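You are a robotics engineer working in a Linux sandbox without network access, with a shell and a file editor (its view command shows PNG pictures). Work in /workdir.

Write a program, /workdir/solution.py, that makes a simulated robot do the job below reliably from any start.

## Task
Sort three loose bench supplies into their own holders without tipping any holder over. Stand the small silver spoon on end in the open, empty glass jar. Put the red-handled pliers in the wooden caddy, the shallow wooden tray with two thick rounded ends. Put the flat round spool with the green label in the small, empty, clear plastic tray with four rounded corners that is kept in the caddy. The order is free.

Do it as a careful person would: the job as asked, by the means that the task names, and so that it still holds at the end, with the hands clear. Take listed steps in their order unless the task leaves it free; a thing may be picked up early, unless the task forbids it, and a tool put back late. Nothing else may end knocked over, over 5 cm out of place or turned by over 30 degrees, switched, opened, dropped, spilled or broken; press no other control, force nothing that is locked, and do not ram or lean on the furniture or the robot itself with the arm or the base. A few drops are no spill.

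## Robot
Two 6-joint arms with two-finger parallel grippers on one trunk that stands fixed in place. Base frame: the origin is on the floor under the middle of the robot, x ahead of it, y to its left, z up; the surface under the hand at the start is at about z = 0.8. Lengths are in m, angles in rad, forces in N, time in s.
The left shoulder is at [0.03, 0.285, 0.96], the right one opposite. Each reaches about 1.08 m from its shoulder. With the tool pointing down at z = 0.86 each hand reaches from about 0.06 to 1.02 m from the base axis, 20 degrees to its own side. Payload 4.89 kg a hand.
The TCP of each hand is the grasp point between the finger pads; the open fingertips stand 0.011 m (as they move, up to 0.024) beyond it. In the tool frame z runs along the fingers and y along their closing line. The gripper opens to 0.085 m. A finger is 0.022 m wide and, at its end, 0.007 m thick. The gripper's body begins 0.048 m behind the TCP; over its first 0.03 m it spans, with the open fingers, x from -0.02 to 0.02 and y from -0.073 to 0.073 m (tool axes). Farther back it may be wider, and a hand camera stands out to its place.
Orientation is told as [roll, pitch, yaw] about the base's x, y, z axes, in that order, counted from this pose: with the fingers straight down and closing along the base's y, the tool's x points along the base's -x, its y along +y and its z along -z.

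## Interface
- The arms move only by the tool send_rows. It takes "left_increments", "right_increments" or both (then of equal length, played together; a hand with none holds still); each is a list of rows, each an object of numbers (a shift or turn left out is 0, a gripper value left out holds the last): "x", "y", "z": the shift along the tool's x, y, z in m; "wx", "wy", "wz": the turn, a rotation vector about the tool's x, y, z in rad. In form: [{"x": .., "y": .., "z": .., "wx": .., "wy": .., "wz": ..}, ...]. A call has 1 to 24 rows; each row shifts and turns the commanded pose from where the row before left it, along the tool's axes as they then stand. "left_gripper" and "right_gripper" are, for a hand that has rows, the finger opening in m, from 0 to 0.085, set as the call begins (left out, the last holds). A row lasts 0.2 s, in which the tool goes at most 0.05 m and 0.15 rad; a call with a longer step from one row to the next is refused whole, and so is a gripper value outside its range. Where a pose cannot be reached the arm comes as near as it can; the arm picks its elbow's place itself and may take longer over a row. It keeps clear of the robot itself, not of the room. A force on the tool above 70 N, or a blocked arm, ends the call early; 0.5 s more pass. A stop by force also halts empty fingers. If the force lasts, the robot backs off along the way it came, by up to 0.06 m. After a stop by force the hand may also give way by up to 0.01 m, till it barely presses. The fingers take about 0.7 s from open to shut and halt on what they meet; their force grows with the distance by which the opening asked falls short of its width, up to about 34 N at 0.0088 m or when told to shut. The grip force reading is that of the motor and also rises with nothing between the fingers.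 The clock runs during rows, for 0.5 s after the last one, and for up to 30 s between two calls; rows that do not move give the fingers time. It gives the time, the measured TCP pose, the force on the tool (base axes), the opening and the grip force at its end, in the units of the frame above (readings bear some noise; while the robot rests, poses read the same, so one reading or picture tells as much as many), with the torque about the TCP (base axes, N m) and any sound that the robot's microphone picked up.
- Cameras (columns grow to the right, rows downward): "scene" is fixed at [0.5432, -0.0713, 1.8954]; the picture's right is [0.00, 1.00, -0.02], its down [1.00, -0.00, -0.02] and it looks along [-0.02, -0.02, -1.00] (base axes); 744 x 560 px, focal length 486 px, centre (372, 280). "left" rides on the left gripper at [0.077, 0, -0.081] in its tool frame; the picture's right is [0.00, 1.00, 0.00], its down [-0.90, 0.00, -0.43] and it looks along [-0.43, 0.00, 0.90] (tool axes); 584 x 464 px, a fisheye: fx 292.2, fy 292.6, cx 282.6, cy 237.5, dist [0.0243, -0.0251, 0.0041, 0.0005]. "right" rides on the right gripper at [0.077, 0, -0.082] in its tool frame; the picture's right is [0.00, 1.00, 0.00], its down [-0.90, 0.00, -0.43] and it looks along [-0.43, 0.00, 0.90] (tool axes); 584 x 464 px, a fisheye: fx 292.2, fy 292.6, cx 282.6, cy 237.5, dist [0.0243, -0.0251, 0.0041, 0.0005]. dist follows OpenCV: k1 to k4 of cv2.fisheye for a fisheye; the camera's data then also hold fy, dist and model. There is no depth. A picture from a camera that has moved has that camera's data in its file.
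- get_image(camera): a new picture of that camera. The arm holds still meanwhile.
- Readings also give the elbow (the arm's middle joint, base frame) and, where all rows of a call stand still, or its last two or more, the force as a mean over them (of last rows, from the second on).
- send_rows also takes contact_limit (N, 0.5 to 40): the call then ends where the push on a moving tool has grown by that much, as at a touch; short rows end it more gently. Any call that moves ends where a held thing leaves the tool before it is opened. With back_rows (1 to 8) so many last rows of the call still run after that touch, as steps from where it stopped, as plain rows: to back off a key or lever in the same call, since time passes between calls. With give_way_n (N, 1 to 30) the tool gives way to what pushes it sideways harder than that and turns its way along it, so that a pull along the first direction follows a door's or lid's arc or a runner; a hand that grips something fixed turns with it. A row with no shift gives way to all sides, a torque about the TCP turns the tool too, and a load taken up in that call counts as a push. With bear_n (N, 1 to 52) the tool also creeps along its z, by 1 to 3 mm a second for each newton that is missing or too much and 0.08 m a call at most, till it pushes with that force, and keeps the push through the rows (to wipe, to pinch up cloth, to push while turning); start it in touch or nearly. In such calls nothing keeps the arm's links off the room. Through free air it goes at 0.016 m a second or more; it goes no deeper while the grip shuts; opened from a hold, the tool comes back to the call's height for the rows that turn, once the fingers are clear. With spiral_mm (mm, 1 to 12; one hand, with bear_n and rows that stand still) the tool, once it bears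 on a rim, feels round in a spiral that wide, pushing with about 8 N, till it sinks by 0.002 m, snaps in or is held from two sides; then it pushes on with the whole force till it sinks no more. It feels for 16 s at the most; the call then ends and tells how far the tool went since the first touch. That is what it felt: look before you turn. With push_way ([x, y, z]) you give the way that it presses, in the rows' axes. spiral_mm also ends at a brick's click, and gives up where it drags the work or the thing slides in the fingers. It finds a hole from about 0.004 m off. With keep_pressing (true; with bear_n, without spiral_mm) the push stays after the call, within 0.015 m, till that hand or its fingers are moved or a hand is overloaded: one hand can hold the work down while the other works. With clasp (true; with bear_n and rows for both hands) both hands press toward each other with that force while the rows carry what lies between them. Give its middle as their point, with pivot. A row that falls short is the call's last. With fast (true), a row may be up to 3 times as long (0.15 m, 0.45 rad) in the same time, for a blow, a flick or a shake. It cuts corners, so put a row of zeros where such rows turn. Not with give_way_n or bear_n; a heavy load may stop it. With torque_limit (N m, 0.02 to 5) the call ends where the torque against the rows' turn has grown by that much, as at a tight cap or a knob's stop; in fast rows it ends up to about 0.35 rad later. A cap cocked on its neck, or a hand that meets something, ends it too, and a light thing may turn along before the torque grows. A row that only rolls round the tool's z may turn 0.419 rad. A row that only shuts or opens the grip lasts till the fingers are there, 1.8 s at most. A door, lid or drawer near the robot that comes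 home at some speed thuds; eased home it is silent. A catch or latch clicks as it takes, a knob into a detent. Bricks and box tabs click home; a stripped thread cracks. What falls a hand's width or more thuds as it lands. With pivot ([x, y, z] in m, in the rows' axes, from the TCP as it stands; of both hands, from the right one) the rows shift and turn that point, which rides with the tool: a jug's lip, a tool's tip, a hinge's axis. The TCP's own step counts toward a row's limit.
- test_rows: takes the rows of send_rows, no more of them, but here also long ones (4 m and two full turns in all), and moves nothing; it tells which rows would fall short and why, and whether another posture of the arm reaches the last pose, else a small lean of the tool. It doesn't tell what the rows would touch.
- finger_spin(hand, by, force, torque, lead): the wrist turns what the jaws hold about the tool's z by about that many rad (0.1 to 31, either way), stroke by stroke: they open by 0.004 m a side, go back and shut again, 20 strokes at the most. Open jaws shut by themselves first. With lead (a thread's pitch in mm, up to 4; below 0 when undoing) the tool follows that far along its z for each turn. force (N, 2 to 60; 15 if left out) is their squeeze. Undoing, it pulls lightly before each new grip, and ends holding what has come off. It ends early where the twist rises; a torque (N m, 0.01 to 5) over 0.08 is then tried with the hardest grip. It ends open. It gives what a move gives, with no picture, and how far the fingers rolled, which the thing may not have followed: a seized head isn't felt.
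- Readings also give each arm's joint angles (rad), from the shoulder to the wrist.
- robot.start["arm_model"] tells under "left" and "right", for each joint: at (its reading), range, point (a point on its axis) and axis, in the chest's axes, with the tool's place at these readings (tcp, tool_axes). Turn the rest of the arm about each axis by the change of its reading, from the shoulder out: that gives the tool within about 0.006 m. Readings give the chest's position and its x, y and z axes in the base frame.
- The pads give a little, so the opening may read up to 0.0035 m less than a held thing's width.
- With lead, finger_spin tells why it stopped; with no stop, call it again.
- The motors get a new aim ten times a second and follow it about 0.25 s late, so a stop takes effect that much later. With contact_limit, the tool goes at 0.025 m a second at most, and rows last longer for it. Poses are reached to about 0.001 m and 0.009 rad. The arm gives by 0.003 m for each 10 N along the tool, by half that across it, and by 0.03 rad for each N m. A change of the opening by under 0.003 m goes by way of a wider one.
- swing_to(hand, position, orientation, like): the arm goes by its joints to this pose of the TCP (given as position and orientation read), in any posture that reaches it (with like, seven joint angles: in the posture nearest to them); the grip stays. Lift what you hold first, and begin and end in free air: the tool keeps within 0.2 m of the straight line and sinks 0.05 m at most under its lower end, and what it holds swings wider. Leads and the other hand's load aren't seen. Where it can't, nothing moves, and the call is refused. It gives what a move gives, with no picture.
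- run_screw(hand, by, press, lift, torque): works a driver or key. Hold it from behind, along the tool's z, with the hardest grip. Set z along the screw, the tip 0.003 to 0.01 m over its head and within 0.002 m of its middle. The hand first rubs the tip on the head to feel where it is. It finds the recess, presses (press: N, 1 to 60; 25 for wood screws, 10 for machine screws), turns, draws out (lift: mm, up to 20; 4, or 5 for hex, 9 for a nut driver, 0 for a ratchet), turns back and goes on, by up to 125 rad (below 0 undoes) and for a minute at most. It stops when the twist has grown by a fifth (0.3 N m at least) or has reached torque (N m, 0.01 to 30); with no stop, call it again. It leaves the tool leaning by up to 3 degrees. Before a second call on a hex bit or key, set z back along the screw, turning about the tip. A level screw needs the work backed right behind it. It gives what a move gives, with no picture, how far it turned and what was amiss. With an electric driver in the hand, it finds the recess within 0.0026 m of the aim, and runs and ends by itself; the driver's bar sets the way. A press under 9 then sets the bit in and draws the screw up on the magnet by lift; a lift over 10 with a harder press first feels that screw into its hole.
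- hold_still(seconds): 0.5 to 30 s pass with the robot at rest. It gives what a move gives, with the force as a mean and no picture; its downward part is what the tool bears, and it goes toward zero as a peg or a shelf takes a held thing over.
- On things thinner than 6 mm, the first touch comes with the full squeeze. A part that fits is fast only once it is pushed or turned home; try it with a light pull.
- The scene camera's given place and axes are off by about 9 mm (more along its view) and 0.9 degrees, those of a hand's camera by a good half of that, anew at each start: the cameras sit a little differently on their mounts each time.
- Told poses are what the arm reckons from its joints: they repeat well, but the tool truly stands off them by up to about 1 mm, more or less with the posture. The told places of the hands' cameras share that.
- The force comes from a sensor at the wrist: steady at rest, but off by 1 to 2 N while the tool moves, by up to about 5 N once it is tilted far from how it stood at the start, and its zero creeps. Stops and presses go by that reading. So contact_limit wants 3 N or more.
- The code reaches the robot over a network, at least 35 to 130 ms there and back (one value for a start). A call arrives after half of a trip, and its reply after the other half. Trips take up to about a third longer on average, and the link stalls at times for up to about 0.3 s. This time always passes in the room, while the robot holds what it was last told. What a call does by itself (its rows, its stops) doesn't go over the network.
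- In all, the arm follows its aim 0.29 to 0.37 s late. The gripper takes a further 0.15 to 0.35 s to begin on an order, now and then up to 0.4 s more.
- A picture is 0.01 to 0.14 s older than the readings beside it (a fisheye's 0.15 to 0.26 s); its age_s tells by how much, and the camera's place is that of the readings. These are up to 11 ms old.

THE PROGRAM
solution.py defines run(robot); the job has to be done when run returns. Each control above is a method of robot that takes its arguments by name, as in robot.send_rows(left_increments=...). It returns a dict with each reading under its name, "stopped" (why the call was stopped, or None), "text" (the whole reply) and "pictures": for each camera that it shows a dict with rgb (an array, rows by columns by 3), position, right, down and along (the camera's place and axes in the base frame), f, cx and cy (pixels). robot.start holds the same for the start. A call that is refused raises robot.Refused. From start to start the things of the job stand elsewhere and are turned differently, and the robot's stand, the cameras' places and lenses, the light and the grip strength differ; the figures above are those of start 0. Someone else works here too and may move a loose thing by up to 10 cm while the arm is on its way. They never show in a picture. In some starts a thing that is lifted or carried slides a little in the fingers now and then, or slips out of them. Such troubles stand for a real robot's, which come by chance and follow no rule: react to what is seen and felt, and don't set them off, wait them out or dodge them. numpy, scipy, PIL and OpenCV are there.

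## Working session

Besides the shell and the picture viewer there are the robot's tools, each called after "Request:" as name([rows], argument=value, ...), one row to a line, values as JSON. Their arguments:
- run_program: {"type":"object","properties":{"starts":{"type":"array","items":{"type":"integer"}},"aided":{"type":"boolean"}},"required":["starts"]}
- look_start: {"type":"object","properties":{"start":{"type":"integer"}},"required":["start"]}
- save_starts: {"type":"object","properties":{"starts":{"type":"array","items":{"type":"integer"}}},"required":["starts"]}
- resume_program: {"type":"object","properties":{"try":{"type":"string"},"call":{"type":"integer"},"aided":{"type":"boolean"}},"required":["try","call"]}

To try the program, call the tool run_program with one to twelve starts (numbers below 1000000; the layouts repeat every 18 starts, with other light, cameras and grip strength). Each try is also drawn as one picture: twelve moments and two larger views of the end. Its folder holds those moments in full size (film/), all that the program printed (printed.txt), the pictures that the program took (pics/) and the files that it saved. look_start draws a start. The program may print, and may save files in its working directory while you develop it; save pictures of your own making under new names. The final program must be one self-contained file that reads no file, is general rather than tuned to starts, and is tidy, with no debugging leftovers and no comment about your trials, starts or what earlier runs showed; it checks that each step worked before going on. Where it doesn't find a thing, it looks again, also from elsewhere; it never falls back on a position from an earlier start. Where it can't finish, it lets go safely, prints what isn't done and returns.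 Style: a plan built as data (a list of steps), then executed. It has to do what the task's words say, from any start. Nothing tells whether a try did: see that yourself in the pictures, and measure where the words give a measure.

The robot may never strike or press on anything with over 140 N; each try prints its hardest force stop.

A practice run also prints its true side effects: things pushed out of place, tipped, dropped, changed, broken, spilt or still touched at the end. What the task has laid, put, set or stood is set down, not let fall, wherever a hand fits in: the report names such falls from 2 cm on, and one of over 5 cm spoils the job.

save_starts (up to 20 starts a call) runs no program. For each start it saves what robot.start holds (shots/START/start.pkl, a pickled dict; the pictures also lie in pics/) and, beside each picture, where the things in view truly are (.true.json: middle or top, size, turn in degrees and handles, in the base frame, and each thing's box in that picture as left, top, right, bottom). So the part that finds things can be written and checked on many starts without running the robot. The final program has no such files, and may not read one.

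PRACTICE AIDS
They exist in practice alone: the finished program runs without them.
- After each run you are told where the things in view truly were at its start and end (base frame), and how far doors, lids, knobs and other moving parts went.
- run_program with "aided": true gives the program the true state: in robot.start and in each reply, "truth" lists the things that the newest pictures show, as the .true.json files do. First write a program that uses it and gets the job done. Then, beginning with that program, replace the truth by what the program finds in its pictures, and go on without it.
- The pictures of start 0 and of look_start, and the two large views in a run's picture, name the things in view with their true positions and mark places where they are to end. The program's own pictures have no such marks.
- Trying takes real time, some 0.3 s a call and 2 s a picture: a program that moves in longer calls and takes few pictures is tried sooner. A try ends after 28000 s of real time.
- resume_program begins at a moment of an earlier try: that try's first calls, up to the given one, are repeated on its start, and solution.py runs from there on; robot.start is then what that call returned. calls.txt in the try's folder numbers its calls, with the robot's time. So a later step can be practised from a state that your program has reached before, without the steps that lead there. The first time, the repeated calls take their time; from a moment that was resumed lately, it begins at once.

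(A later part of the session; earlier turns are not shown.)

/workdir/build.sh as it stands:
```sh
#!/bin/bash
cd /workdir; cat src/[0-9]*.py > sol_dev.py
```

Request:
run_program(starts=[71,72,73,74,75,76,77,78,79,80,81,82])

```text
start 71: the program ran to its end; ended at 354 s after 206 calls; force stops 0; side effects: none; picture: runs/018_start71/film.png
truly, at the start (base frame, m): bead spoon middle [0.322, -0.204, 0.807], turned -14.0 degrees; empty bead jar middle [0.435, -0.079, 0.839], turned 118.0 degrees; pliers middle [0.646, -0.062, 0.808], turned -171.0 degrees; wooden caddy middle [0.371, 0.176, 0.828], turned 83.0 degrees; stretch cord spool middle [0.309, -0.101, 0.806], turned -98.0 degrees; clear spool tray middle [0.423, 0.088, 0.812], turned 83.0 degrees; cleaner lid middle [0.531, -0.3, 0.916], turned to -0.0 degrees (shut 0.0, open 100.0); ultrasonic cleaner middle [0.547, -0.3, 0.855], turned 90.0 degrees; cleaner start key middle [0.631, -0.3, 0.854], slid to -0.0 (shut 0.0, open 0.002); glue carton middle [0.451, 0.215, 0.818], turned 83.0 degrees; water jug middle [0.68, -0.48, 0.872], turned -180.0 degrees; marked zip packet middle [0.544, 0.281, 0.817], turned 136.0 degrees; small glue bottle middle [0.451, 0.223, 0.815], turned 160.0 degrees; leaf charm middle [0.572, 0.204, 0.812], turned 94.0 degrees; ultrasonic cleaner plug middle [0.258, -0.25, 0.885], turned 90.0 degrees; square glass bead middle [0.604, 0.307, 0.826], turned 164.0 degrees
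truly, at the end (base frame, m): bead spoon middle [0.444, -0.085, 0.865], turned 150.0 degrees; empty bead jar middle [0.435, -0.079, 0.839], turned 118.0 degrees; pliers middle [0.311, 0.202, 0.813], turned -96.0 degrees; wooden caddy middle [0.371, 0.176, 0.828], turned 83.0 degrees; stretch cord spool middle [0.422, 0.09, 0.812], turned -172.0 degrees; clear spool tray middle [0.423, 0.088, 0.812], turned 83.0 degrees; cleaner lid middle [0.531, -0.3, 0.916], turned to -0.0 degrees (shut 0.0, open 100.0); cleaner start key middle [0.631, -0.3, 0.854], slid to -0.0 (shut 0.0, open 0.002); ultrasonic cleaner middle [0.547, -0.3, 0.855], turned 90.0 degrees; needle case cap middle [0.479, 0.012, 0.818], turned 83.0 degrees; ultrasonic cleaner plug middle [0.258, -0.25, 0.885], turned 90.0 degrees; silver cuff middle [0.778, -0.235, 0.816], turned 0.0 degrees; ultrasonic cleaner cord middle [0.346, -0.278, 0.811]; long packet of beads middle [0.697, 0.039, 0.803], turned 93.0 degrees; repair tray middle [0.8, -0.3, 0.807], turned 90.0 degrees; water jug middle [0.68, -0.48, 0.872], turned -180.0 degrees
truly, parts that move: cleaner lid turns from 0 (shut) to 100 (open) degrees: -0 at the start, -0 to -0 on the way, -0 at the end; cleaner start key slides from 0 (shut) to 2 (open) mm: -0 at the start, -0 to -0 on the way, -0 at the end; felt polishing wheel turns from -3600 (shut) to 3600 (open) degrees: -3600 at the start, -3600 to -3600 on the way, -3600 at the end; UV lamp start key slides from 0 (shut) to 2 (open) mm: -0 at the start, -0 to -0 on the way, -0 at the end; tweezer leg turns from 0 (shut) to 2 (open) degrees: -0 at the start, -0 to 0.5 on the way, 0 at the end

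start 72: the program ran to its end; ended at 410 s after 236 calls; force stops 0; side effects: none; picture: runs/018_start72/film.png
truly, at the start (base frame, m): bead spoon middle [0.499, -0.236, 0.807], turned -15.0 degrees; empty bead jar middle [0.64, -0.203, 0.839], turned 142.0 degrees; pliers middle [0.879, -0.19, 0.808], turned 176.0 degrees; wooden caddy middle [0.521, 0.126, 0.828], turned 83.0 degrees; stretch cord spool middle [0.447, -0.14, 0.806], turned 78.0 degrees; clear spool tray middle [0.573, 0.038, 0.812], turned 83.0 degrees; cleaner lid middle [0.681, -0.35, 0.916], turned to -0.0 degrees (shut 0.0, open 100.0); ultrasonic cleaner plug middle [0.408, -0.3, 0.885], turned 90.0 degrees; glue carton middle [0.601, 0.165, 0.818], turned 83.0 degrees; small glue bottle middle [0.601, 0.173, 0.815], turned 160.0 degrees; bead reamer middle [0.566, 0.187, 0.81], turned 82.0 degrees; marked zip packet middle [0.694, 0.231, 0.817], turned 136.0 degrees; beading wire spool middle [0.541, 0.109, 0.812], turned 32.0 degrees; tweezer leg middle [0.517, 0.217, 0.809], turned to -0.0 degrees (shut 0.0, open 2.0); steel tweezers middle [0.522, 0.219, 0.806], turned 16.0 degrees; leaf charm middle [0.722, 0.154, 0.812], turned 94.0 degrees
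truly, at the end (base frame, m): bead spoon middle [0.649, -0.209, 0.865], turned 142.0 degrees; empty bead jar middle [0.64, -0.203, 0.839], turned 142.0 degrees; pliers middle [0.467, 0.155, 0.813], turned -99.0 degrees; wooden caddy middle [0.521, 0.126, 0.828], turned 83.0 degrees; stretch cord spool middle [0.574, 0.038, 0.812], turned -17.0 degrees; clear spool tray middle [0.573, 0.038, 0.812], turned 83.0 degrees; ultrasonic cleaner plug middle [0.408, -0.3, 0.885], turned 90.0 degrees; cleaner lid middle [0.681, -0.35, 0.916], turned to -0.0 degrees (shut 0.0, open 100.0); needle case cap middle [0.629, -0.038, 0.818], turned 83.0 degrees; ultrasonic cleaner cord middle [0.496, -0.328, 0.811]; clear thread spool middle [0.496, 0.039, 0.81], turned 90.0 degrees; ultrasonic cleaner middle [0.697, -0.35, 0.855], turned 90.0 degrees; spool plug middle [0.489, 0.085, 0.811], turned 90.0 degrees; beading wire spool middle [0.541, 0.109, 0.812], turned 32.0 degrees; UV resin lamp plug middle [0.408, 0.61, 0.885], turned 90.0 degrees; cleaner start key middle [0.781, -0.35, 0.854], slid to -0.0 (shut 0.0, open 0.002)
truly, parts that move: cleaner lid turns from 0 (shut) to 100 (open) degrees: -0 at the start, -0 to -0 on the way, -0 at the end; tweezer leg turns from 0 (shut) to 2 (open) degrees: -0 at the start, -0 to 0.2 on the way, 0.2 at the end; cleaner start key slides from 0 (shut) to 2 (open) mm: -0 at the start, -0 to -0 on the way, -0 at the end
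put the pliers in the caddy: the pliers slipped out of the fingers

start 73: the program ran to its end; ended at 313 s after 186 calls; force stops 0; side effects: none; picture: runs/018_start73/film.png
truly, at the start (base frame, m): bead spoon middle [0.455, -0.198, 0.807], turned -13.0 degrees; empty bead jar middle [0.798, -0.191, 0.839], turned 20.0 degrees; pliers middle [0.924, -0.104, 0.808], turned 7.0 degrees; wooden caddy middle [0.571, 0.126, 0.828], turned 83.0 degrees; stretch cord spool middle [0.621, -0.159, 0.806], turned 177.0 degrees; clear spool tray middle [0.623, 0.038, 0.812], turned 83.0 degrees; ultrasonic cleaner plug middle [0.458, -0.3, 0.885], turned 90.0 degrees; tweezer leg middle [0.567, 0.217, 0.809], turned to -0.0 degrees (shut 0.0, open 2.0); beading wire spool middle [0.591, 0.109, 0.812], turned 32.0 degrees; steel tweezers middle [0.572, 0.218, 0.806], turned 16.0 degrees; spool plug middle [0.539, 0.085, 0.811], turned 90.0 degrees; bead reamer middle [0.616, 0.187, 0.81], turned 82.0 degrees; glue carton middle [0.651, 0.165, 0.818], turned 83.0 degrees; cleaner lid middle [0.731, -0.35, 0.916], turned to -0.0 degrees (shut 0.0, open 100.0); clear thread spool middle [0.547, 0.038, 0.81], turned 90.0 degrees; ultrasonic cleaner cord middle [0.546, -0.328, 0.811]
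truly, at the end (base frame, m): bead spoon middle [0.808, -0.192, 0.865], turned -176.0 degrees; empty bead jar middle [0.798, -0.191, 0.839], turned 20.0 degrees; pliers middle [0.51, 0.15, 0.813], turned -102.0 degrees; wooden caddy middle [0.571, 0.126, 0.828], turned 83.0 degrees; stretch cord spool middle [0.623, 0.039, 0.812], turned 110.0 degrees; clear spool tray middle [0.623, 0.038, 0.812], turned 83.0 degrees; ultrasonic cleaner plug middle [0.458, -0.3, 0.885], turned 90.0 degrees; cleaner lid middle [0.731, -0.35, 0.916], turned to -0.0 degrees (shut 0.0, open 100.0); needle case cap middle [0.679, -0.038, 0.818], turned 83.0 degrees; ultrasonic cleaner cord middle [0.546, -0.328, 0.811]; clear thread spool middle [0.547, 0.038, 0.81], turned 90.0 degrees; spool plug middle [0.539, 0.085, 0.811], turned 90.0 degrees; ultrasonic cleaner middle [0.747, -0.35, 0.855], turned 90.0 degrees; UV resin lamp plug middle [0.458, 0.61, 0.885], turned 90.0 degrees; beading wire spool middle [0.591, 0.109, 0.812], turned 32.0 degrees; cleaner start key middle [0.831, -0.35, 0.854], slid to -0.0 (shut 0.0, open 0.002)
truly, parts that move: tweezer leg turns from 0 (shut) to 2 (open) degrees: -0 at the start, -0 to 0.8 on the way, 0 at the end; cleaner lid turns from 0 (shut) to 100 (open) degrees: -0 at the start, -0 to -0 on the way, -0 at the end; cleaner start key slides from 0 (shut) to 2 (open) mm: -0 at the start, -0 to -0 on the way, -0 at the end

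start 74: the program ran to its end; ended at 341 s after 208 calls; force stops 0; side effects: none; picture: runs/018_start74/film.png
truly, at the start (base frame, m): bead spoon middle [0.288, -0.143, 0.807], turned 116.0 degrees; empty bead jar middle [0.471, -0.133, 0.839], turned -52.0 degrees; pliers middle [0.802, -0.052, 0.808], turned 8.0 degrees; wooden caddy middle [0.371, 0.176, 0.828], turned 83.0 degrees; stretch cord spool middle [0.581, -0.124, 0.806], turned -77.0 degrees; clear spool tray middle [0.423, 0.088, 0.812], turned 83.0 degrees; cleaner lid middle [0.531, -0.3, 0.916], turned to -0.0 degrees (shut 0.0, open 100.0); square glass bead middle [0.604, 0.307, 0.826], turned 164.0 degrees; marked zip packet middle [0.544, 0.281, 0.817], turned 136.0 degrees; leaf charm middle [0.572, 0.204, 0.812], turned 94.0 degrees; tangle of findings middle [0.569, 0.229, 0.807], turned 90.0 degrees; tangle of findings middle [0.598, 0.227, 0.807], turned 90.0 degrees; bead box lid middle [0.618, 0.338, 0.824], turned to 180.0 degrees (shut 0.0, open 180.0); petal blank middle [0.648, 0.243, 0.812], turned 15.0 degrees; tangle of chain middle [0.57, 0.191, 0.807], turned 90.0 degrees; empty earring card middle [0.649, 0.296, 0.816], turned 89.0 degrees
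truly, at the end (base frame, m): bead spoon middle [0.48, -0.138, 0.865], turned 154.0 degrees; empty bead jar middle [0.471, -0.133, 0.839], turned -52.0 degrees; pliers middle [0.313, 0.2, 0.813], turned -102.0 degrees; wooden caddy middle [0.371, 0.176, 0.828], turned 83.0 degrees; stretch cord spool middle [0.423, 0.089, 0.812], turned -150.0 degrees; clear spool tray middle [0.423, 0.088, 0.812], turned 83.0 degrees; cleaner lid middle [0.531, -0.3, 0.916], turned to -0.0 degrees (shut 0.0, open 100.0); cleaner start key middle [0.631, -0.3, 0.854], slid to -0.0 (shut 0.0, open 0.002); ultrasonic cleaner middle [0.547, -0.3, 0.855], turned 90.0 degrees; needle case cap middle [0.479, 0.012, 0.818], turned 83.0 degrees; ultrasonic cleaner plug middle [0.258, -0.25, 0.885], turned 90.0 degrees; silver cuff middle [0.778, -0.235, 0.816], turned 0.0 degrees; ultrasonic cleaner cord middle [0.346, -0.278, 0.811]; long packet of beads middle [0.697, 0.039, 0.803], turned 93.0 degrees; repair tray middle [0.8, -0.3, 0.807], turned 90.0 degrees; water jug middle [0.68, -0.48, 0.872], turned -180.0 degrees
truly, parts that move: cleaner lid turns from 0 (shut) to 100 (open) degrees: -0 at the start, -0 to -0 on the way, -0 at the end; bead box lid turns from 0 (shut) to 180 (open) degrees: 180 at the start, 180 to 180 on the way, 180 at the end; cleaner start key slides from 0 (shut) to 2 (open) mm: -0 at the start, -0 to -0 on the way, -0 at the end; UV lamp start key slides from 0 (shut) to 2 (open) mm: -0 at the start, -0 to -0 on the way, -0 at the end; tweezer leg turns from 0 (shut) to 2 (open) degrees: -0 at the start, -0 to 0.3 on the way, 0.1 at the end

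start 75: the program ran to its end; ended at 384 s after 227 calls; force stops 0; side effects: none; picture: runs/018_start75/film.png
truly, at the start (base frame, m): bead spoon middle [0.409, -0.054, 0.807], turned 176.0 degrees; empty bead jar middle [0.62, -0.121, 0.839], turned -15.0 degrees; pliers middle [0.92, -0.079, 0.808], turned 131.0 degrees; wooden caddy middle [0.521, 0.176, 0.828], turned 83.0 degrees; stretch cord spool middle [0.509, -0.159, 0.806], turned -53.0 degrees; clear spool tray middle [0.573, 0.088, 0.812], turned 83.0 degrees; ultrasonic cleaner plug middle [0.408, -0.25, 0.885], turned 90.0 degrees; cleaner lid middle [0.681, -0.3, 0.916], turned to -0.0 degrees (shut 0.0, open 100.0); glue carton middle [0.601, 0.215, 0.818], turned 83.0 degrees; marked zip packet middle [0.694, 0.281, 0.817], turned 136.0 degrees; bead reamer middle [0.566, 0.237, 0.81], turned 82.0 degrees; square glass bead middle [0.754, 0.307, 0.826], turned 164.0 degrees; tangle of findings middle [0.719, 0.229, 0.807], turned 90.0 degrees; leaf charm middle [0.722, 0.204, 0.812], turned 94.0 degrees; tweezer leg middle [0.517, 0.267, 0.809], turned to -0.0 degrees (shut 0.0, open 2.0); ultrasonic cleaner cord middle [0.496, -0.278, 0.811]
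truly, at the end (base frame, m): bead spoon middle [0.636, -0.129, 0.872], turned 152.0 degrees; empty bead jar middle [0.62, -0.121, 0.839], turned -15.0 degrees; pliers middle [0.463, 0.203, 0.813], turned -91.0 degrees; wooden caddy middle [0.521, 0.175, 0.828], turned 83.0 degrees; stretch cord spool middle [0.571, 0.087, 0.812], turned 179.0 degrees; clear spool tray middle [0.573, 0.088, 0.812], turned 83.0 degrees; cleaner lid middle [0.681, -0.3, 0.916], turned to -0.0 degrees (shut 0.0, open 100.0); ultrasonic cleaner plug middle [0.408, -0.25, 0.885], turned 90.0 degrees; ultrasonic cleaner cord middle [0.496, -0.278, 0.811]; ultrasonic cleaner middle [0.697, -0.3, 0.855], turned 90.0 degrees; needle case cap middle [0.629, 0.012, 0.818], turned 83.0 degrees; cleaner start key middle [0.781, -0.3, 0.854], slid to -0.0 (shut 0.0, open 0.002); clear thread spool middle [0.496, 0.088, 0.81], turned 90.0 degrees; UV resin lamp plug middle [0.408, 0.66, 0.885], turned 90.0 degrees; spool plug middle [0.489, 0.135, 0.811], turned 90.0 degrees; beading wire spool middle [0.541, 0.159, 0.812], turned 32.0 degrees
truly, parts that move: cleaner lid turns from 0 (shut) to 100 (open) degrees: -0 at the start, -0 to -0 on the way, -0 at the end; tweezer leg turns from 0 (shut) to 2 (open) degrees: -0 at the start, -0 to 0.7 on the way, 0 at the end; cleaner start key slides from 0 (shut) to 2 (open) mm: -0 at the start, -0 to -0 on the way, -0 at the end

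start 76: the program ran to its end; ended at 363 s after 205 calls; force stops 0; side effects: none; picture: runs/018_start76/film.png
truly, at the start (base frame, m): bead spoon middle [0.275, -0.148, 0.807], turned -42.0 degrees; empty bead jar middle [0.411, -0.181, 0.839], turned 0.0 degrees; pliers middle [0.754, -0.071, 0.808], turned -21.0 degrees; wooden caddy middle [0.371, 0.176, 0.828], turned 83.0 degrees; stretch cord spool middle [0.453, -0.09, 0.806], turned -138.0 degrees; clear spool tray middle [0.423, 0.088, 0.812], turned 83.0 degrees; cleaner lid middle [0.531, -0.3, 0.916], turned to -0.0 degrees (shut 0.0, open 100.0); cleaner start key middle [0.631, -0.3, 0.854], slid to -0.0 (shut 0.0, open 0.002); water jug middle [0.68, -0.48, 0.872], turned -180.0 degrees; ultrasonic cleaner middle [0.547, -0.3, 0.855], turned 90.0 degrees; leaf charm middle [0.572, 0.204, 0.812], turned 94.0 degrees; tangle of chain middle [0.57, 0.191, 0.807], turned 90.0 degrees; teardrop blank middle [0.608, 0.165, 0.812], turned 28.0 degrees; tangle of chain middle [0.588, 0.167, 0.807], turned 90.0 degrees; eye pin middle [0.616, 0.208, 0.815], turned -31.0 degrees; filigree disc middle [0.612, 0.19, 0.812], turned 90.0 degrees
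truly, at the end (base frame, m): bead spoon middle [0.42, -0.187, 0.865], turned 146.0 degrees; empty bead jar middle [0.411, -0.181, 0.839], turned 0.0 degrees; pliers middle [0.31, 0.2, 0.813], turned -97.0 degrees; wooden caddy middle [0.37, 0.174, 0.828], turned 83.0 degrees; stretch cord spool middle [0.422, 0.087, 0.812], turned 108.0 degrees; clear spool tray middle [0.422, 0.087, 0.812], turned 83.0 degrees; cleaner lid middle [0.531, -0.3, 0.916], turned to -0.0 degrees (shut 0.0, open 100.0); cleaner start key middle [0.631, -0.3, 0.854], slid to -0.0 (shut 0.0, open 0.002); ultrasonic cleaner middle [0.547, -0.3, 0.855], turned 90.0 degrees; needle case cap middle [0.478, 0.011, 0.818], turned 83.0 degrees; ultrasonic cleaner plug middle [0.258, -0.25, 0.885], turned 90.0 degrees; silver cuff middle [0.778, -0.235, 0.816], turned 0.0 degrees; ultrasonic cleaner cord middle [0.346, -0.278, 0.811]; long packet of beads middle [0.697, 0.039, 0.803], turned 93.0 degrees; repair tray middle [0.8, -0.3, 0.807], turned 90.0 degrees; clear thread spool middle [0.346, 0.087, 0.81], turned 90.0 degrees
truly, parts that move: cleaner lid turns from 0 (shut) to 100 (open) degrees: -0 at the start, -0 to -0 on the way, -0 at the end; cleaner start key slides from 0 (shut) to 2 (open) mm: -0 at the start, -0 to -0 on the way, -0 at the end; UV lamp start key slides from 0 (shut) to 2 (open) mm: -0 at the start, -0 to -0 on the way, -0 at the end; tweezer leg turns from 0 (shut) to 2 (open) degrees: -0 at the start, -0 to 0.1 on the way, 0 at the end
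put the pliers in the caddy: the fingers met something over the pliers

start 77: the program ran to its end; ended at 371 s after 223 calls; force stops 0; side effects: none; picture: runs/018_start77/film.png
truly, at the start (base frame, m): bead spoon middle [0.333, -0.116, 0.807], turned 117.0 degrees; empty bead jar middle [0.597, -0.101, 0.839], turned -67.0 degrees; pliers middle [0.922, -0.078, 0.808], turned 168.0 degrees; wooden caddy middle [0.421, 0.226, 0.828], turned 83.0 degrees; stretch cord spool middle [0.471, -0.026, 0.806], turned 112.0 degrees; clear spool tray middle [0.473, 0.138, 0.812], turned 83.0 degrees; cleaner lid middle [0.581, -0.25, 0.916], turned to -0.0 degrees (shut 0.0, open 100.0); ultrasonic cleaner middle [0.597, -0.25, 0.855], turned 90.0 degrees; ultrasonic cleaner plug middle [0.308, -0.2, 0.885], turned 90.0 degrees; cleaner start key middle [0.681, -0.25, 0.854], slid to -0.0 (shut 0.0, open 0.002); glue carton middle [0.501, 0.265, 0.818], turned 83.0 degrees; beading wire spool middle [0.441, 0.209, 0.812], turned 32.0 degrees; bead reamer middle [0.466, 0.287, 0.81], turned 82.0 degrees; ultrasonic cleaner cord middle [0.396, -0.228, 0.811]; leaf charm middle [0.622, 0.254, 0.812], turned 94.0 degrees; marked zip packet middle [0.594, 0.331, 0.817], turned 136.0 degrees
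truly, at the end (base frame, m): bead spoon middle [0.615, -0.105, 0.872], turned 163.0 degrees; empty bead jar middle [0.597, -0.101, 0.839], turned -67.0 degrees; pliers middle [0.365, 0.254, 0.813], turned -96.0 degrees; wooden caddy middle [0.421, 0.225, 0.828], turned 83.0 degrees; stretch cord spool middle [0.473, 0.139, 0.812], turned 48.0 degrees; clear spool tray middle [0.473, 0.138, 0.812], turned 83.0 degrees; cleaner lid middle [0.581, -0.25, 0.916], turned to -0.0 degrees (shut 0.0, open 100.0); ultrasonic cleaner middle [0.597, -0.25, 0.855], turned 90.0 degrees; cleaner start key middle [0.681, -0.25, 0.854], slid to -0.0 (shut 0.0, open 0.002); ultrasonic cleaner plug middle [0.308, -0.2, 0.885], turned 90.0 degrees; ultrasonic cleaner cord middle [0.396, -0.228, 0.811]; needle case cap middle [0.529, 0.062, 0.818], turned 83.0 degrees; beaded bangle middle [0.56, -0.41, 0.804], turned 90.0 degrees; silver cuff middle [0.828, -0.185, 0.816], turned 0.0 degrees; beaded bangle middle [0.47, -0.41, 0.804], turned 90.0 degrees; water jug middle [0.73, -0.43, 0.872], turned -180.0 degrees
truly, parts that move: cleaner lid turns from 0 (shut) to 100 (open) degrees: -0 at the start, -0 to -0 on the way, -0 at the end; cleaner start key slides from 0 (shut) to 2 (open) mm: -0 at the start, -0 to -0 on the way, -0 at the end; tweezer leg turns from 0 (shut) to 2 (open) degrees: -0 at the start, -0 to 1 on the way, 0.1 at the end
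put the spool in the clear tray: no spool between the fingers

start 78: the program ran to its end; ended at 478 s after 275 calls; force stops 0; side effects: none; picture: runs/018_start78/film.png
truly, at the start (base frame, m): bead spoon middle [0.48, -0.1, 0.807], turned 90.0 degrees; empty bead jar middle [0.646, -0.158, 0.839], turned 33.0 degrees; pliers middle [0.966, -0.103, 0.808], turned 146.0 degrees; wooden caddy middle [0.571, 0.176, 0.828], turned 83.0 degrees; stretch cord spool middle [0.554, -0.146, 0.806], turned -100.0 degrees; clear spool tray middle [0.623, 0.088, 0.812], turned 83.0 degrees; ultrasonic cleaner plug middle [0.458, -0.25, 0.885], turned 90.0 degrees; spool plug middle [0.539, 0.135, 0.811], turned 90.0 degrees; beading wire spool middle [0.591, 0.159, 0.812], turned 32.0 degrees; clear thread spool middle [0.547, 0.088, 0.81], turned 90.0 degrees; cleaner lid middle [0.731, -0.3, 0.916], turned to -0.0 degrees (shut 0.0, open 100.0); glue carton middle [0.651, 0.215, 0.818], turned 83.0 degrees; bead reamer middle [0.616, 0.237, 0.81], turned 82.0 degrees; ultrasonic cleaner cord middle [0.546, -0.278, 0.811]; tweezer leg middle [0.567, 0.267, 0.809], turned to -0.0 degrees (shut 0.0, open 2.0); steel tweezers middle [0.572, 0.268, 0.806], turned 16.0 degrees
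truly, at the end (base frame, m): bead spoon middle [0.652, -0.166, 0.865], turned 130.0 degrees; empty bead jar middle [0.646, -0.158, 0.839], turned 33.0 degrees; pliers middle [0.505, 0.171, 0.813], turned -107.0 degrees; wooden caddy middle [0.571, 0.176, 0.828], turned 83.0 degrees; stretch cord spool middle [0.624, 0.087, 0.812], turned 72.0 degrees; clear spool tray middle [0.623, 0.088, 0.812], turned 83.0 degrees; ultrasonic cleaner plug middle [0.458, -0.25, 0.885], turned 90.0 degrees; cleaner lid middle [0.731, -0.3, 0.916], turned to -0.0 degrees (shut 0.0, open 100.0); ultrasonic cleaner cord middle [0.546, -0.278, 0.811]; needle case cap middle [0.679, 0.012, 0.818], turned 83.0 degrees; ultrasonic cleaner middle [0.747, -0.3, 0.855], turned 90.0 degrees; clear thread spool middle [0.547, 0.088, 0.81], turned 90.0 degrees; cleaner start key middle [0.831, -0.3, 0.854], slid to -0.0 (shut 0.0, open 0.002); spool plug middle [0.539, 0.135, 0.811], turned 90.0 degrees; UV resin lamp plug middle [0.458, 0.66, 0.885], turned 90.0 degrees; beading wire spool middle [0.591, 0.159, 0.812], turned 32.0 degrees
truly, parts that move: cleaner lid turns from 0 (shut) to 100 (open) degrees: -0 at the start, -0 to -0 on the way, -0 at the end; tweezer leg turns from 0 (shut) to 2 (open) degrees: -0 at the start, -0 to -0 on the way, -0 at the end; cleaner start key slides from 0 (shut) to 2 (open) mm: -0 at the start, -0 to -0 on the way, -0 at the end
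stand the spoon in the jar: the spoon slipped out of the fingers

start 79: the program ran to its end; ended at 923 s after 478 calls; force stops 0; side effects: caddy was pushed out of place; bead board was pushed out of place; long pin was pushed out of place; pin was pushed out of place; pin was pushed out of place; pliers was let fall 5 cm into its place; picture: runs/018_start79/film.png
truly, at the start (base frame, m): bead spoon middle [0.444, -0.172, 0.807], turned 162.0 degrees; empty bead jar middle [0.57, -0.136, 0.839], turned -161.0 degrees; pliers middle [0.964, -0.154, 0.808], turned 139.0 degrees; wooden caddy middle [0.521, 0.126, 0.828], turned 83.0 degrees; stretch cord spool middle [0.739, -0.186, 0.806], turned -40.0 degrees; clear spool tray middle [0.573, 0.038, 0.812], turned 83.0 degrees; cleaner lid middle [0.681, -0.35, 0.916], turned to -0.0 degrees (shut 0.0, open 100.0); ultrasonic cleaner middle [0.697, -0.35, 0.855], turned 90.0 degrees; cleaner start key middle [0.781, -0.35, 0.854], slid to -0.0 (shut 0.0, open 0.002); ultrasonic cleaner plug middle [0.408, -0.3, 0.885], turned 90.0 degrees; ultrasonic cleaner cord middle [0.496, -0.328, 0.811]; beaded bangle middle [0.66, -0.51, 0.804], turned 90.0 degrees; beaded bangle middle [0.57, -0.51, 0.804], turned 90.0 degrees; water jug middle [0.83, -0.53, 0.872], turned -180.0 degrees; needle case cap middle [0.629, -0.038, 0.818], turned 83.0 degrees; glue carton middle [0.601, 0.165, 0.818], turned 83.0 degrees
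truly, at the end (base frame, m): bead spoon middle [0.571, -0.125, 0.865], turned -101.0 degrees; empty bead jar middle [0.57, -0.136, 0.839], turned -161.0 degrees; pliers middle [0.502, 0.153, 0.813], turned -96.0 degrees; wooden caddy middle [0.573, 0.118, 0.828], turned 76.0 degrees; stretch cord spool middle [0.611, 0.025, 0.812], turned -112.0 degrees; clear spool tray middle [0.612, 0.024, 0.812], turned 76.0 degrees; ultrasonic cleaner plug middle [0.408, -0.3, 0.885], turned 90.0 degrees; cleaner lid middle [0.681, -0.35, 0.916], turned to -0.0 degrees (shut 0.0, open 100.0); needle case cap middle [0.656, -0.06, 0.818], turned 76.0 degrees; ultrasonic cleaner cord middle [0.496, -0.328, 0.811]; clear thread spool middle [0.537, 0.034, 0.81], turned 83.0 degrees; ultrasonic cleaner middle [0.697, -0.35, 0.855], turned 90.0 degrees; spool plug middle [0.554, 0.064, 0.811], turned 157.0 degrees; beading wire spool middle [0.59, 0.099, 0.812], turned 25.0 degrees; UV resin lamp plug middle [0.408, 0.61, 0.885], turned 90.0 degrees; cleaner start key middle [0.781, -0.35, 0.854], slid to -0.0 (shut 0.0, open 0.002)
truly, parts that move: cleaner lid turns from 0 (shut) to 100 (open) degrees: -0 at the start, -0 to -0 on the way, -0 at the end; cleaner start key slides from 0 (shut) to 2 (open) mm: -0 at the start, -0 to -0 on the way, -0 at the end; tweezer leg turns from 0 (shut) to 2 (open) degrees: -0 at the start, -0 to 1.1 on the way, -0 at the end
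put the pliers in the caddy: the pliers slipped out of the fingers
put the pliers in the caddy: the fingers did not shut well on the pliers
put the pliers in the caddy: the fingers did not shut well on the pliers
put the pliers in the caddy: the fingers did not shut well on the pliers
put the pliers in the caddy: the fingers met something over the pliers
put the pliers in the caddy: the fingers met something over the pliers
put the pliers in the caddy: the fingers met something over the pliers
put the pliers in the caddy: the fingers met something over the pliers
put the spool in the clear tray: no spool seen in the holder
put the spool in the clear tray: the fingers met something over the spool
put the spool in the clear tray: the fingers met something over the spool
put the spool in the clear tray: the fingers met something over the spool
put the spool in the clear tray: the fingers met something over the spool
put the spool in the clear tray: the fingers met something over the spool
put the spool in the clear tray: the fingers met something over the spool
put the spool in the clear tray: the fingers met something over the spool
put the pliers in the caddy: the fingers met something over the pliers
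put the pliers in the caddy: the fingers met something over the pliers
put the pliers in the caddy: the fingers met something over the pliers
put the pliers in the caddy: the fingers met something over the pliers
put the pliers in the caddy: the fingers met something over the pliers
put the pliers in the caddy: the fingers met something over the pliers
put the pliers in the caddy: the fingers met something over the pliers
put the pliers in the caddy: the fingers met something over the pliers
Not done: put the spool in the clear tray (the fingers met something over the spool).
Not done: put the pliers in the caddy (the fingers met something over the pliers).

start 80: the program ran to its end; ended at 386 s after 246 calls; force stops 0; side effects: none; picture: runs/018_start80/film.png
truly, at the start (base frame, m): bead spoon middle [0.499, -0.239, 0.807], turned 87.0 degrees; empty bead jar middle [0.788, -0.228, 0.839], turned 0.0 degrees; pliers middle [0.876, -0.135, 0.808], turned 174.0 degrees; wooden caddy middle [0.571, 0.076, 0.828], turned 83.0 degrees; stretch cord spool middle [0.603, -0.217, 0.806], turned -20.0 degrees; clear spool tray middle [0.623, -0.012, 0.812], turned 83.0 degrees; cleaner lid middle [0.731, -0.4, 0.916], turned to -0.0 degrees (shut 0.0, open 100.0); ultrasonic cleaner plug middle [0.458, -0.35, 0.885], turned 90.0 degrees; beading wire spool middle [0.591, 0.059, 0.812], turned 32.0 degrees; spool plug middle [0.539, 0.035, 0.811], turned 90.0 degrees; bead reamer middle [0.616, 0.137, 0.81], turned 82.0 degrees; glue carton middle [0.651, 0.115, 0.818], turned 83.0 degrees; tweezer leg middle [0.567, 0.167, 0.809], turned to -0.0 degrees (shut 0.0, open 2.0); small glue bottle middle [0.651, 0.123, 0.815], turned 160.0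 degrees; steel tweezers middle [0.572, 0.168, 0.806], turned 16.0 degrees; clear thread spool middle [0.547, -0.012, 0.81], turned 90.0 degrees
truly, at the end (base frame, m): bead spoon middle [0.797, -0.233, 0.865], turned 148.0 degrees; empty bead jar middle [0.788, -0.228, 0.839], turned 0.0 degrees; pliers middle [0.51, 0.098, 0.813], turned -110.0 degrees; wooden caddy middle [0.571, 0.074, 0.828], turned 83.0 degrees; stretch cord spool middle [0.623, -0.014, 0.812], turned -161.0 degrees; clear spool tray middle [0.623, -0.013, 0.812], turned 84.0 degrees; ultrasonic cleaner plug middle [0.458, -0.35, 0.885], turned 90.0 degrees; needle case cap middle [0.679, -0.089, 0.818], turned 83.0 degrees; clear thread spool middle [0.547, -0.013, 0.81], turned 90.0 degrees; spool plug middle [0.539, 0.034, 0.811], turned 90.0 degrees; beading wire spool middle [0.591, 0.058, 0.812], turned 32.0 degrees; cleaner lid middle [0.731, -0.4, 0.916], turned to -0.0 degrees (shut 0.0, open 100.0); ultrasonic cleaner cord middle [0.546, -0.378, 0.811]; UV resin lamp plug middle [0.458, 0.56, 0.885], turned 90.0 degrees; glue carton middle [0.651, 0.114, 0.818], turned 82.0 degrees; bead reamer middle [0.617, 0.136, 0.81], turned 82.0 degrees
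truly, parts that move: cleaner lid turns from 0 (shut) to 100 (open) degrees: -0 at the start, -0 to -0 on the way, -0 at the end; tweezer leg turns from 0 (shut) to 2 (open) degrees: -0 at the start, -0 to 0.3 on the way, 0.1 at the end; cleaner start key slides from 0 (shut) to 2 (open) mm: -0 at the start, -0 to -0 on the way, -0 at the end
stand the spoon in the jar: the spoon slipped out of the fingers

start 81: the program ran to its end; ended at 397 s after 229 calls; force stops 0; side effects: none; picture: runs/018_start81/film.png
truly, at the start (base frame, m): bead spoon middle [0.433, -0.107, 0.807], turned 98.0 degrees; empty bead jar middle [0.563, -0.197, 0.839], turned 51.0 degrees; pliers middle [0.835, -0.077, 0.808], turned -13.0 degrees; wooden caddy middle [0.571, 0.176, 0.828], turned 83.0 degrees; stretch cord spool middle [0.58, -0.1, 0.806], turned 90.0 degrees; clear spool tray middle [0.623, 0.088, 0.812], turned 83.0 degrees; ultrasonic cleaner plug middle [0.458, -0.25, 0.885], turned 90.0 degrees; cleaner lid middle [0.731, -0.3, 0.916], turned to -0.0 degrees (shut 0.0, open 100.0); spool plug middle [0.539, 0.135, 0.811], turned 90.0 degrees; beading wire spool middle [0.591, 0.159, 0.812], turned 32.0 degrees; clear thread spool middle [0.547, 0.088, 0.81], turned 90.0 degrees; bead reamer middle [0.616, 0.237, 0.81], turned 82.0 degrees; glue carton middle [0.651, 0.215, 0.818], turned 83.0 degrees; ultrasonic cleaner cord middle [0.546, -0.278, 0.811]; tweezer leg middle [0.567, 0.267, 0.809], turned to -0.0 degrees (shut 0.0, open 2.0); steel tweezers middle [0.572, 0.268, 0.806], turned 16.0 degrees
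truly, at the end (base frame, m): bead spoon middle [0.566, -0.207, 0.865], turned 110.0 degrees; empty bead jar middle [0.563, -0.197, 0.839], turned 51.0 degrees; pliers middle [0.514, 0.204, 0.813], turned -96.0 degrees; wooden caddy middle [0.571, 0.175, 0.828], turned 83.0 degrees; stretch cord spool middle [0.624, 0.088, 0.812], turned -8.0 degrees; clear spool tray middle [0.623, 0.088, 0.812], turned 83.0 degrees; ultrasonic cleaner plug middle [0.458, -0.25, 0.885], turned 90.0 degrees; cleaner lid middle [0.731, -0.3, 0.916], turned to -0.0 degrees (shut 0.0, open 100.0); ultrasonic cleaner cord middle [0.546, -0.278, 0.811]; needle case cap middle [0.679, 0.012, 0.818], turned 83.0 degrees; ultrasonic cleaner middle [0.747, -0.3, 0.855], turned 90.0 degrees; clear thread spool middle [0.547, 0.088, 0.81], turned 90.0 degrees; cleaner start key middle [0.831, -0.3, 0.854], slid to -0.0 (shut 0.0, open 0.002); spool plug middle [0.539, 0.135, 0.811], turned 90.0 degrees; UV resin lamp plug middle [0.458, 0.66, 0.885], turned 90.0 degrees; beading wire spool middle [0.591, 0.159, 0.812], turned 32.0 degrees
truly, parts that move: cleaner lid turns from 0 (shut) to 100 (open) degrees: -0 at the start, -0 to -0 on the way, -0 at the end; tweezer leg turns from 0 (shut) to 2 (open) degrees: -0 at the start, -0 to 1.1 on the way, 0.1 at the end; cleaner start key slides from 0 (shut) to 2 (open) mm: -0 at the start, -0 to -0 on the way, -0 at the end

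start 82: the program ran to its end; ended at 344 s after 201 calls; force stops 0; side effects: none; picture: runs/018_start82/film.png
truly, at the start (base frame, m): bead spoon middle [0.331, -0.139, 0.807], turned -60.0 degrees; empty bead jar middle [0.613, -0.164, 0.839], turned -93.0 degrees; pliers middle [0.619, -0.061, 0.808], turned -6.0 degrees; wooden caddy middle [0.371, 0.176, 0.828], turned 83.0 degrees; stretch cord spool middle [0.491, -0.158, 0.806], turned 46.0 degrees; clear spool tray middle [0.423, 0.088, 0.812], turned 83.0 degrees; cleaner lid middle [0.531, -0.3, 0.916], turned to -0.0 degrees (shut 0.0, open 100.0); cleaner start key middle [0.631, -0.3, 0.854], slid to -0.0 (shut 0.0, open 0.002); square glass bead middle [0.604, 0.307, 0.826], turned 164.0 degrees; ultrasonic cleaner middle [0.547, -0.3, 0.855], turned 90.0 degrees; head pin middle [0.602, 0.225, 0.815], turned 39.0 degrees; marked zip packet middle [0.544, 0.281, 0.817], turned 136.0 degrees; water jug middle [0.68, -0.48, 0.872], turned -180.0 degrees; eye pin middle [0.615, 0.208, 0.815], turned -31.0 degrees; leaf charm middle [0.572, 0.204, 0.812], turned 94.0 degrees; tangle of findings middle [0.569, 0.229, 0.807], turned 90.0 degrees
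truly, at the end (base frame, m): bead spoon middle [0.627, -0.175, 0.872], turned 141.0 degrees; empty bead jar middle [0.613, -0.164, 0.839], turned -93.0 degrees; pliers middle [0.31, 0.201, 0.813], turned -96.0 degrees; wooden caddy middle [0.37, 0.175, 0.828], turned 83.0 degrees; stretch cord spool middle [0.423, 0.088, 0.812], turned 104.0 degrees; clear spool tray middle [0.423, 0.088, 0.812], turned 83.0 degrees; cleaner lid middle [0.531, -0.3, 0.916], turned to -0.0 degrees (shut 0.0, open 100.0); cleaner start key middle [0.631, -0.3, 0.854], slid to -0.0 (shut 0.0, open 0.002); ultrasonic cleaner middle [0.547, -0.3, 0.855], turned 90.0 degrees; needle case cap middle [0.478, 0.012, 0.818], turned 83.0 degrees; ultrasonic cleaner plug middle [0.258, -0.25, 0.885], turned 90.0 degrees; silver cuff middle [0.778, -0.235, 0.816], turned 0.0 degrees; ultrasonic cleaner cord middle [0.346, -0.278, 0.811]; long packet of beads middle [0.697, 0.039, 0.803], turned 93.0 degrees; repair tray middle [0.8, -0.3, 0.807], turned 90.0 degrees; clear thread spool middle [0.346, 0.088, 0.81], turned 90.0 degrees
truly, parts that move: cleaner lid turns from 0 (shut) to 100 (open) degrees: -0 at the start, -0 to -0 on the way, -0 at the end; cleaner start key slides from 0 (shut) to 2 (open) mm: -0 at the start, -0 to -0 on the way, -0 at the end; UV lamp start key slides from 0 (shut) to 2 (open) mm: -0 at the start, -0 to -0 on the way, -0 at the end; tweezer leg turns from 0 (shut) to 2 (open) degrees: -0 at the start, -0 to 0.7 on the way, -0 at the end
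put the spool in the clear tray: no spool between the fingers
```

View /workdir/runs/018_start79/film.png

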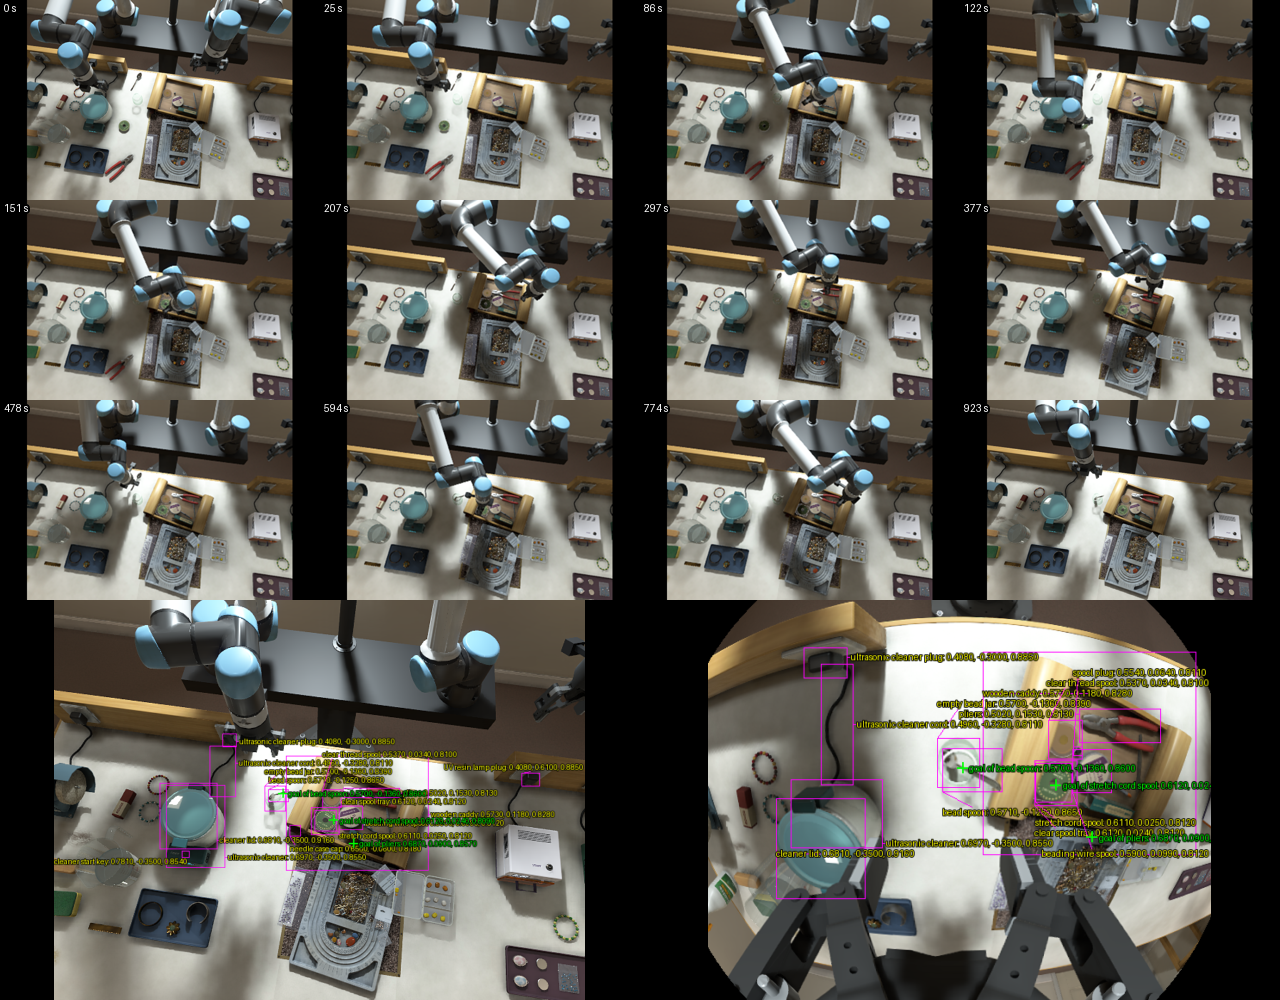

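```bash
cd /workdir; cp solution.py sol_v18.py; sed -n '108,185p' runs/018_start79/calls.txt | cut -c1-200
```

```text
108 178.3 s send_rows
109 180.4 s send_rows
110 181.5 s hold_still
111 181.6 s get_image
112 183.5 s send_rows
113 184.5 s hold_still
114 184.6 s get_image
115 196.6 s send_rows
116 197.7 s send_rows
117 199.2 s send_rows
118 201.1 s send_rows
119 204.1 s send_rows
120 205.1 s hold_still
121 205.2 s get_image
122 207.2 s send_rows
123 208.2 s hold_still
124 208.3 s get_image
125 224.9 s send_rows
126 226.0 s hold_still
127 226.0 s get_image
128 228.0 s send_rows
129 230.5 s send_rows
130 232.2 s send_rows
131 233.3 s hold_still
132 233.3 s get_image
133 234.5 s send_rows
134 236.2 s send_rows
135 237.9 s send_rows
136 239.8 s send_rows
137 242.6 s send_rows
138 243.7 s hold_still
139 243.7 s get_image
140 245.8 s send_rows
141 246.8 s hold_still
142 246.9 s get_image
143 259.3 s send_rows
144 260.3 s hold_still
145 260.4 s get_image
146 262.4 s send_rows
147 264.9 s send_rows
148 266.6 s send_rows
149 267.6 s hold_still
150 267.7 s get_image
151 268.7 s send_rows
152 270.4 s send_rows
153 272.5 s send_rows
154 274.4 s send_rows
155 277.4 s send_rows
156 278.5 s hold_still
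157 278.5 s get_image
158 280.4 s send_rows
159 281.5 s hold_still
160 281.5 s get_image
161 297.2 s send_rows
162 298.3 s hold_still
163 298.3 s get_image
164 300.2 s send_rows
165 302.7 s send_rows
166 304.4 s send_rows
167 305.5 s hold_still
168 305.5 s get_image
169 306.5 s send_rows
170 308.8 s send_rows
171 312.2 s send_rows
172 314.1 s send_rows
173 317.2 s send_rows
174 318.2 s hold_still
175 318.3 s get_image
176 320.2 s send_rows
177 321.2 s hold_still
178 321.3 s get_image
179 339.3 s send_rows
180 340.2 s send_rows
181 343.5 s send_rows
182 345.2 s send_rows
183 349.9 s send_rows
184 351.8 s send_rows
185 357.9 s send_rows
```

```bash
cd /workdir && ./build.sh && cp sol_dev.py solution.py
```

```text
(no output)
```

Request:
run_program(starts=[79], aided=true)

```text
start 79: the program ran to its end; ended at 600 s after 330 calls; force stops 0; side effects: pressed on socket rail left with the arm or base; picture: runs/019_start79/film.png
truly, at the start (base frame, m): bead spoon middle [0.444, -0.172, 0.807], turned 162.0 degrees; empty bead jar middle [0.57, -0.136, 0.839], turned -161.0 degrees; pliers middle [0.964, -0.154, 0.808], turned 139.0 degrees; wooden caddy middle [0.521, 0.126, 0.828], turned 83.0 degrees; stretch cord spool middle [0.739, -0.186, 0.806], turned -40.0 degrees; clear spool tray middle [0.573, 0.038, 0.812], turned 83.0 degrees; cleaner lid middle [0.681, -0.35, 0.916], turned to -0.0 degrees (shut 0.0, open 100.0); ultrasonic cleaner middle [0.697, -0.35, 0.855], turned 90.0 degrees; cleaner start key middle [0.781, -0.35, 0.854], slid to -0.0 (shut 0.0, open 0.002); ultrasonic cleaner plug middle [0.408, -0.3, 0.885], turned 90.0 degrees; ultrasonic cleaner cord middle [0.496, -0.328, 0.811]; beaded bangle middle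 [0.66, -0.51, 0.804], turned 90.0 degrees; beaded bangle middle [0.57, -0.51, 0.804], turned 90.0 degrees; water jug middle [0.83, -0.53, 0.872], turned -180.0 degrees; needle case cap middle [0.629, -0.038, 0.818], turned 83.0 degrees; glue carton middle [0.601, 0.165, 0.818], turned 83.0 degrees
truly, at the end (base frame, m): bead spoon middle [0.572, -0.118, 0.872], turned -101.0 degrees; empty bead jar middle [0.57, -0.136, 0.839], turned -161.0 degrees; pliers middle [0.462, 0.155, 0.813], turned -96.0 degrees; wooden caddy middle [0.52, 0.125, 0.828], turned 83.0 degrees; stretch cord spool middle [0.572, 0.039, 0.812], turned -64.0 degrees; clear spool tray middle [0.573, 0.037, 0.812], turned 83.0 degrees; ultrasonic cleaner plug middle [0.408, -0.3, 0.885], turned 90.0 degrees; cleaner lid middle [0.681, -0.35, 0.916], turned to -0.0 degrees (shut 0.0, open 100.0); needle case cap middle [0.628, -0.039, 0.818], turned 83.0 degrees; ultrasonic cleaner cord middle [0.496, -0.328, 0.811]; clear thread spool middle [0.496, 0.038, 0.81], turned 90.0 degrees; ultrasonic cleaner middle [0.697, -0.35, 0.855], turned 90.0 degrees; spool plug middle [0.489, 0.085, 0.811], turned 90.0 degrees; beading wire spool middle [0.54, 0.109, 0.812], turned 32.0 degrees; UV resin lamp plug middle [0.408, 0.61, 0.885], turned 90.0 degrees; cleaner start key middle [0.781, -0.35, 0.854], slid to -0.0 (shut 0.0, open 0.002)
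truly, parts that move: cleaner lid turns from 0 (shut) to 100 (open) degrees: -0 at the start, -0 to -0 on the way, -0 at the end; cleaner start key slides from 0 (shut) to 2 (open) mm: -0 at the start, -0 to -0 on the way, -0 at the end; tweezer leg turns from 0 (shut) to 2 (open) degrees: -0 at the start, -0 to 0.7 on the way, 0.1 at the end
put the spool in the clear tray: the spool slipped out of the fingers
stand the spoon in the jar: the spoon slipped out of the fingers
stand the spoon in the jar: the fingers did not shut well on the spoon
stand the spoon in the jar: the fingers did not shut well on the spoon
stand the spoon in the jar: the fingers did not shut well on the spoon
stand the spoon in the jar: the fingers did not shut well on the spoon
```

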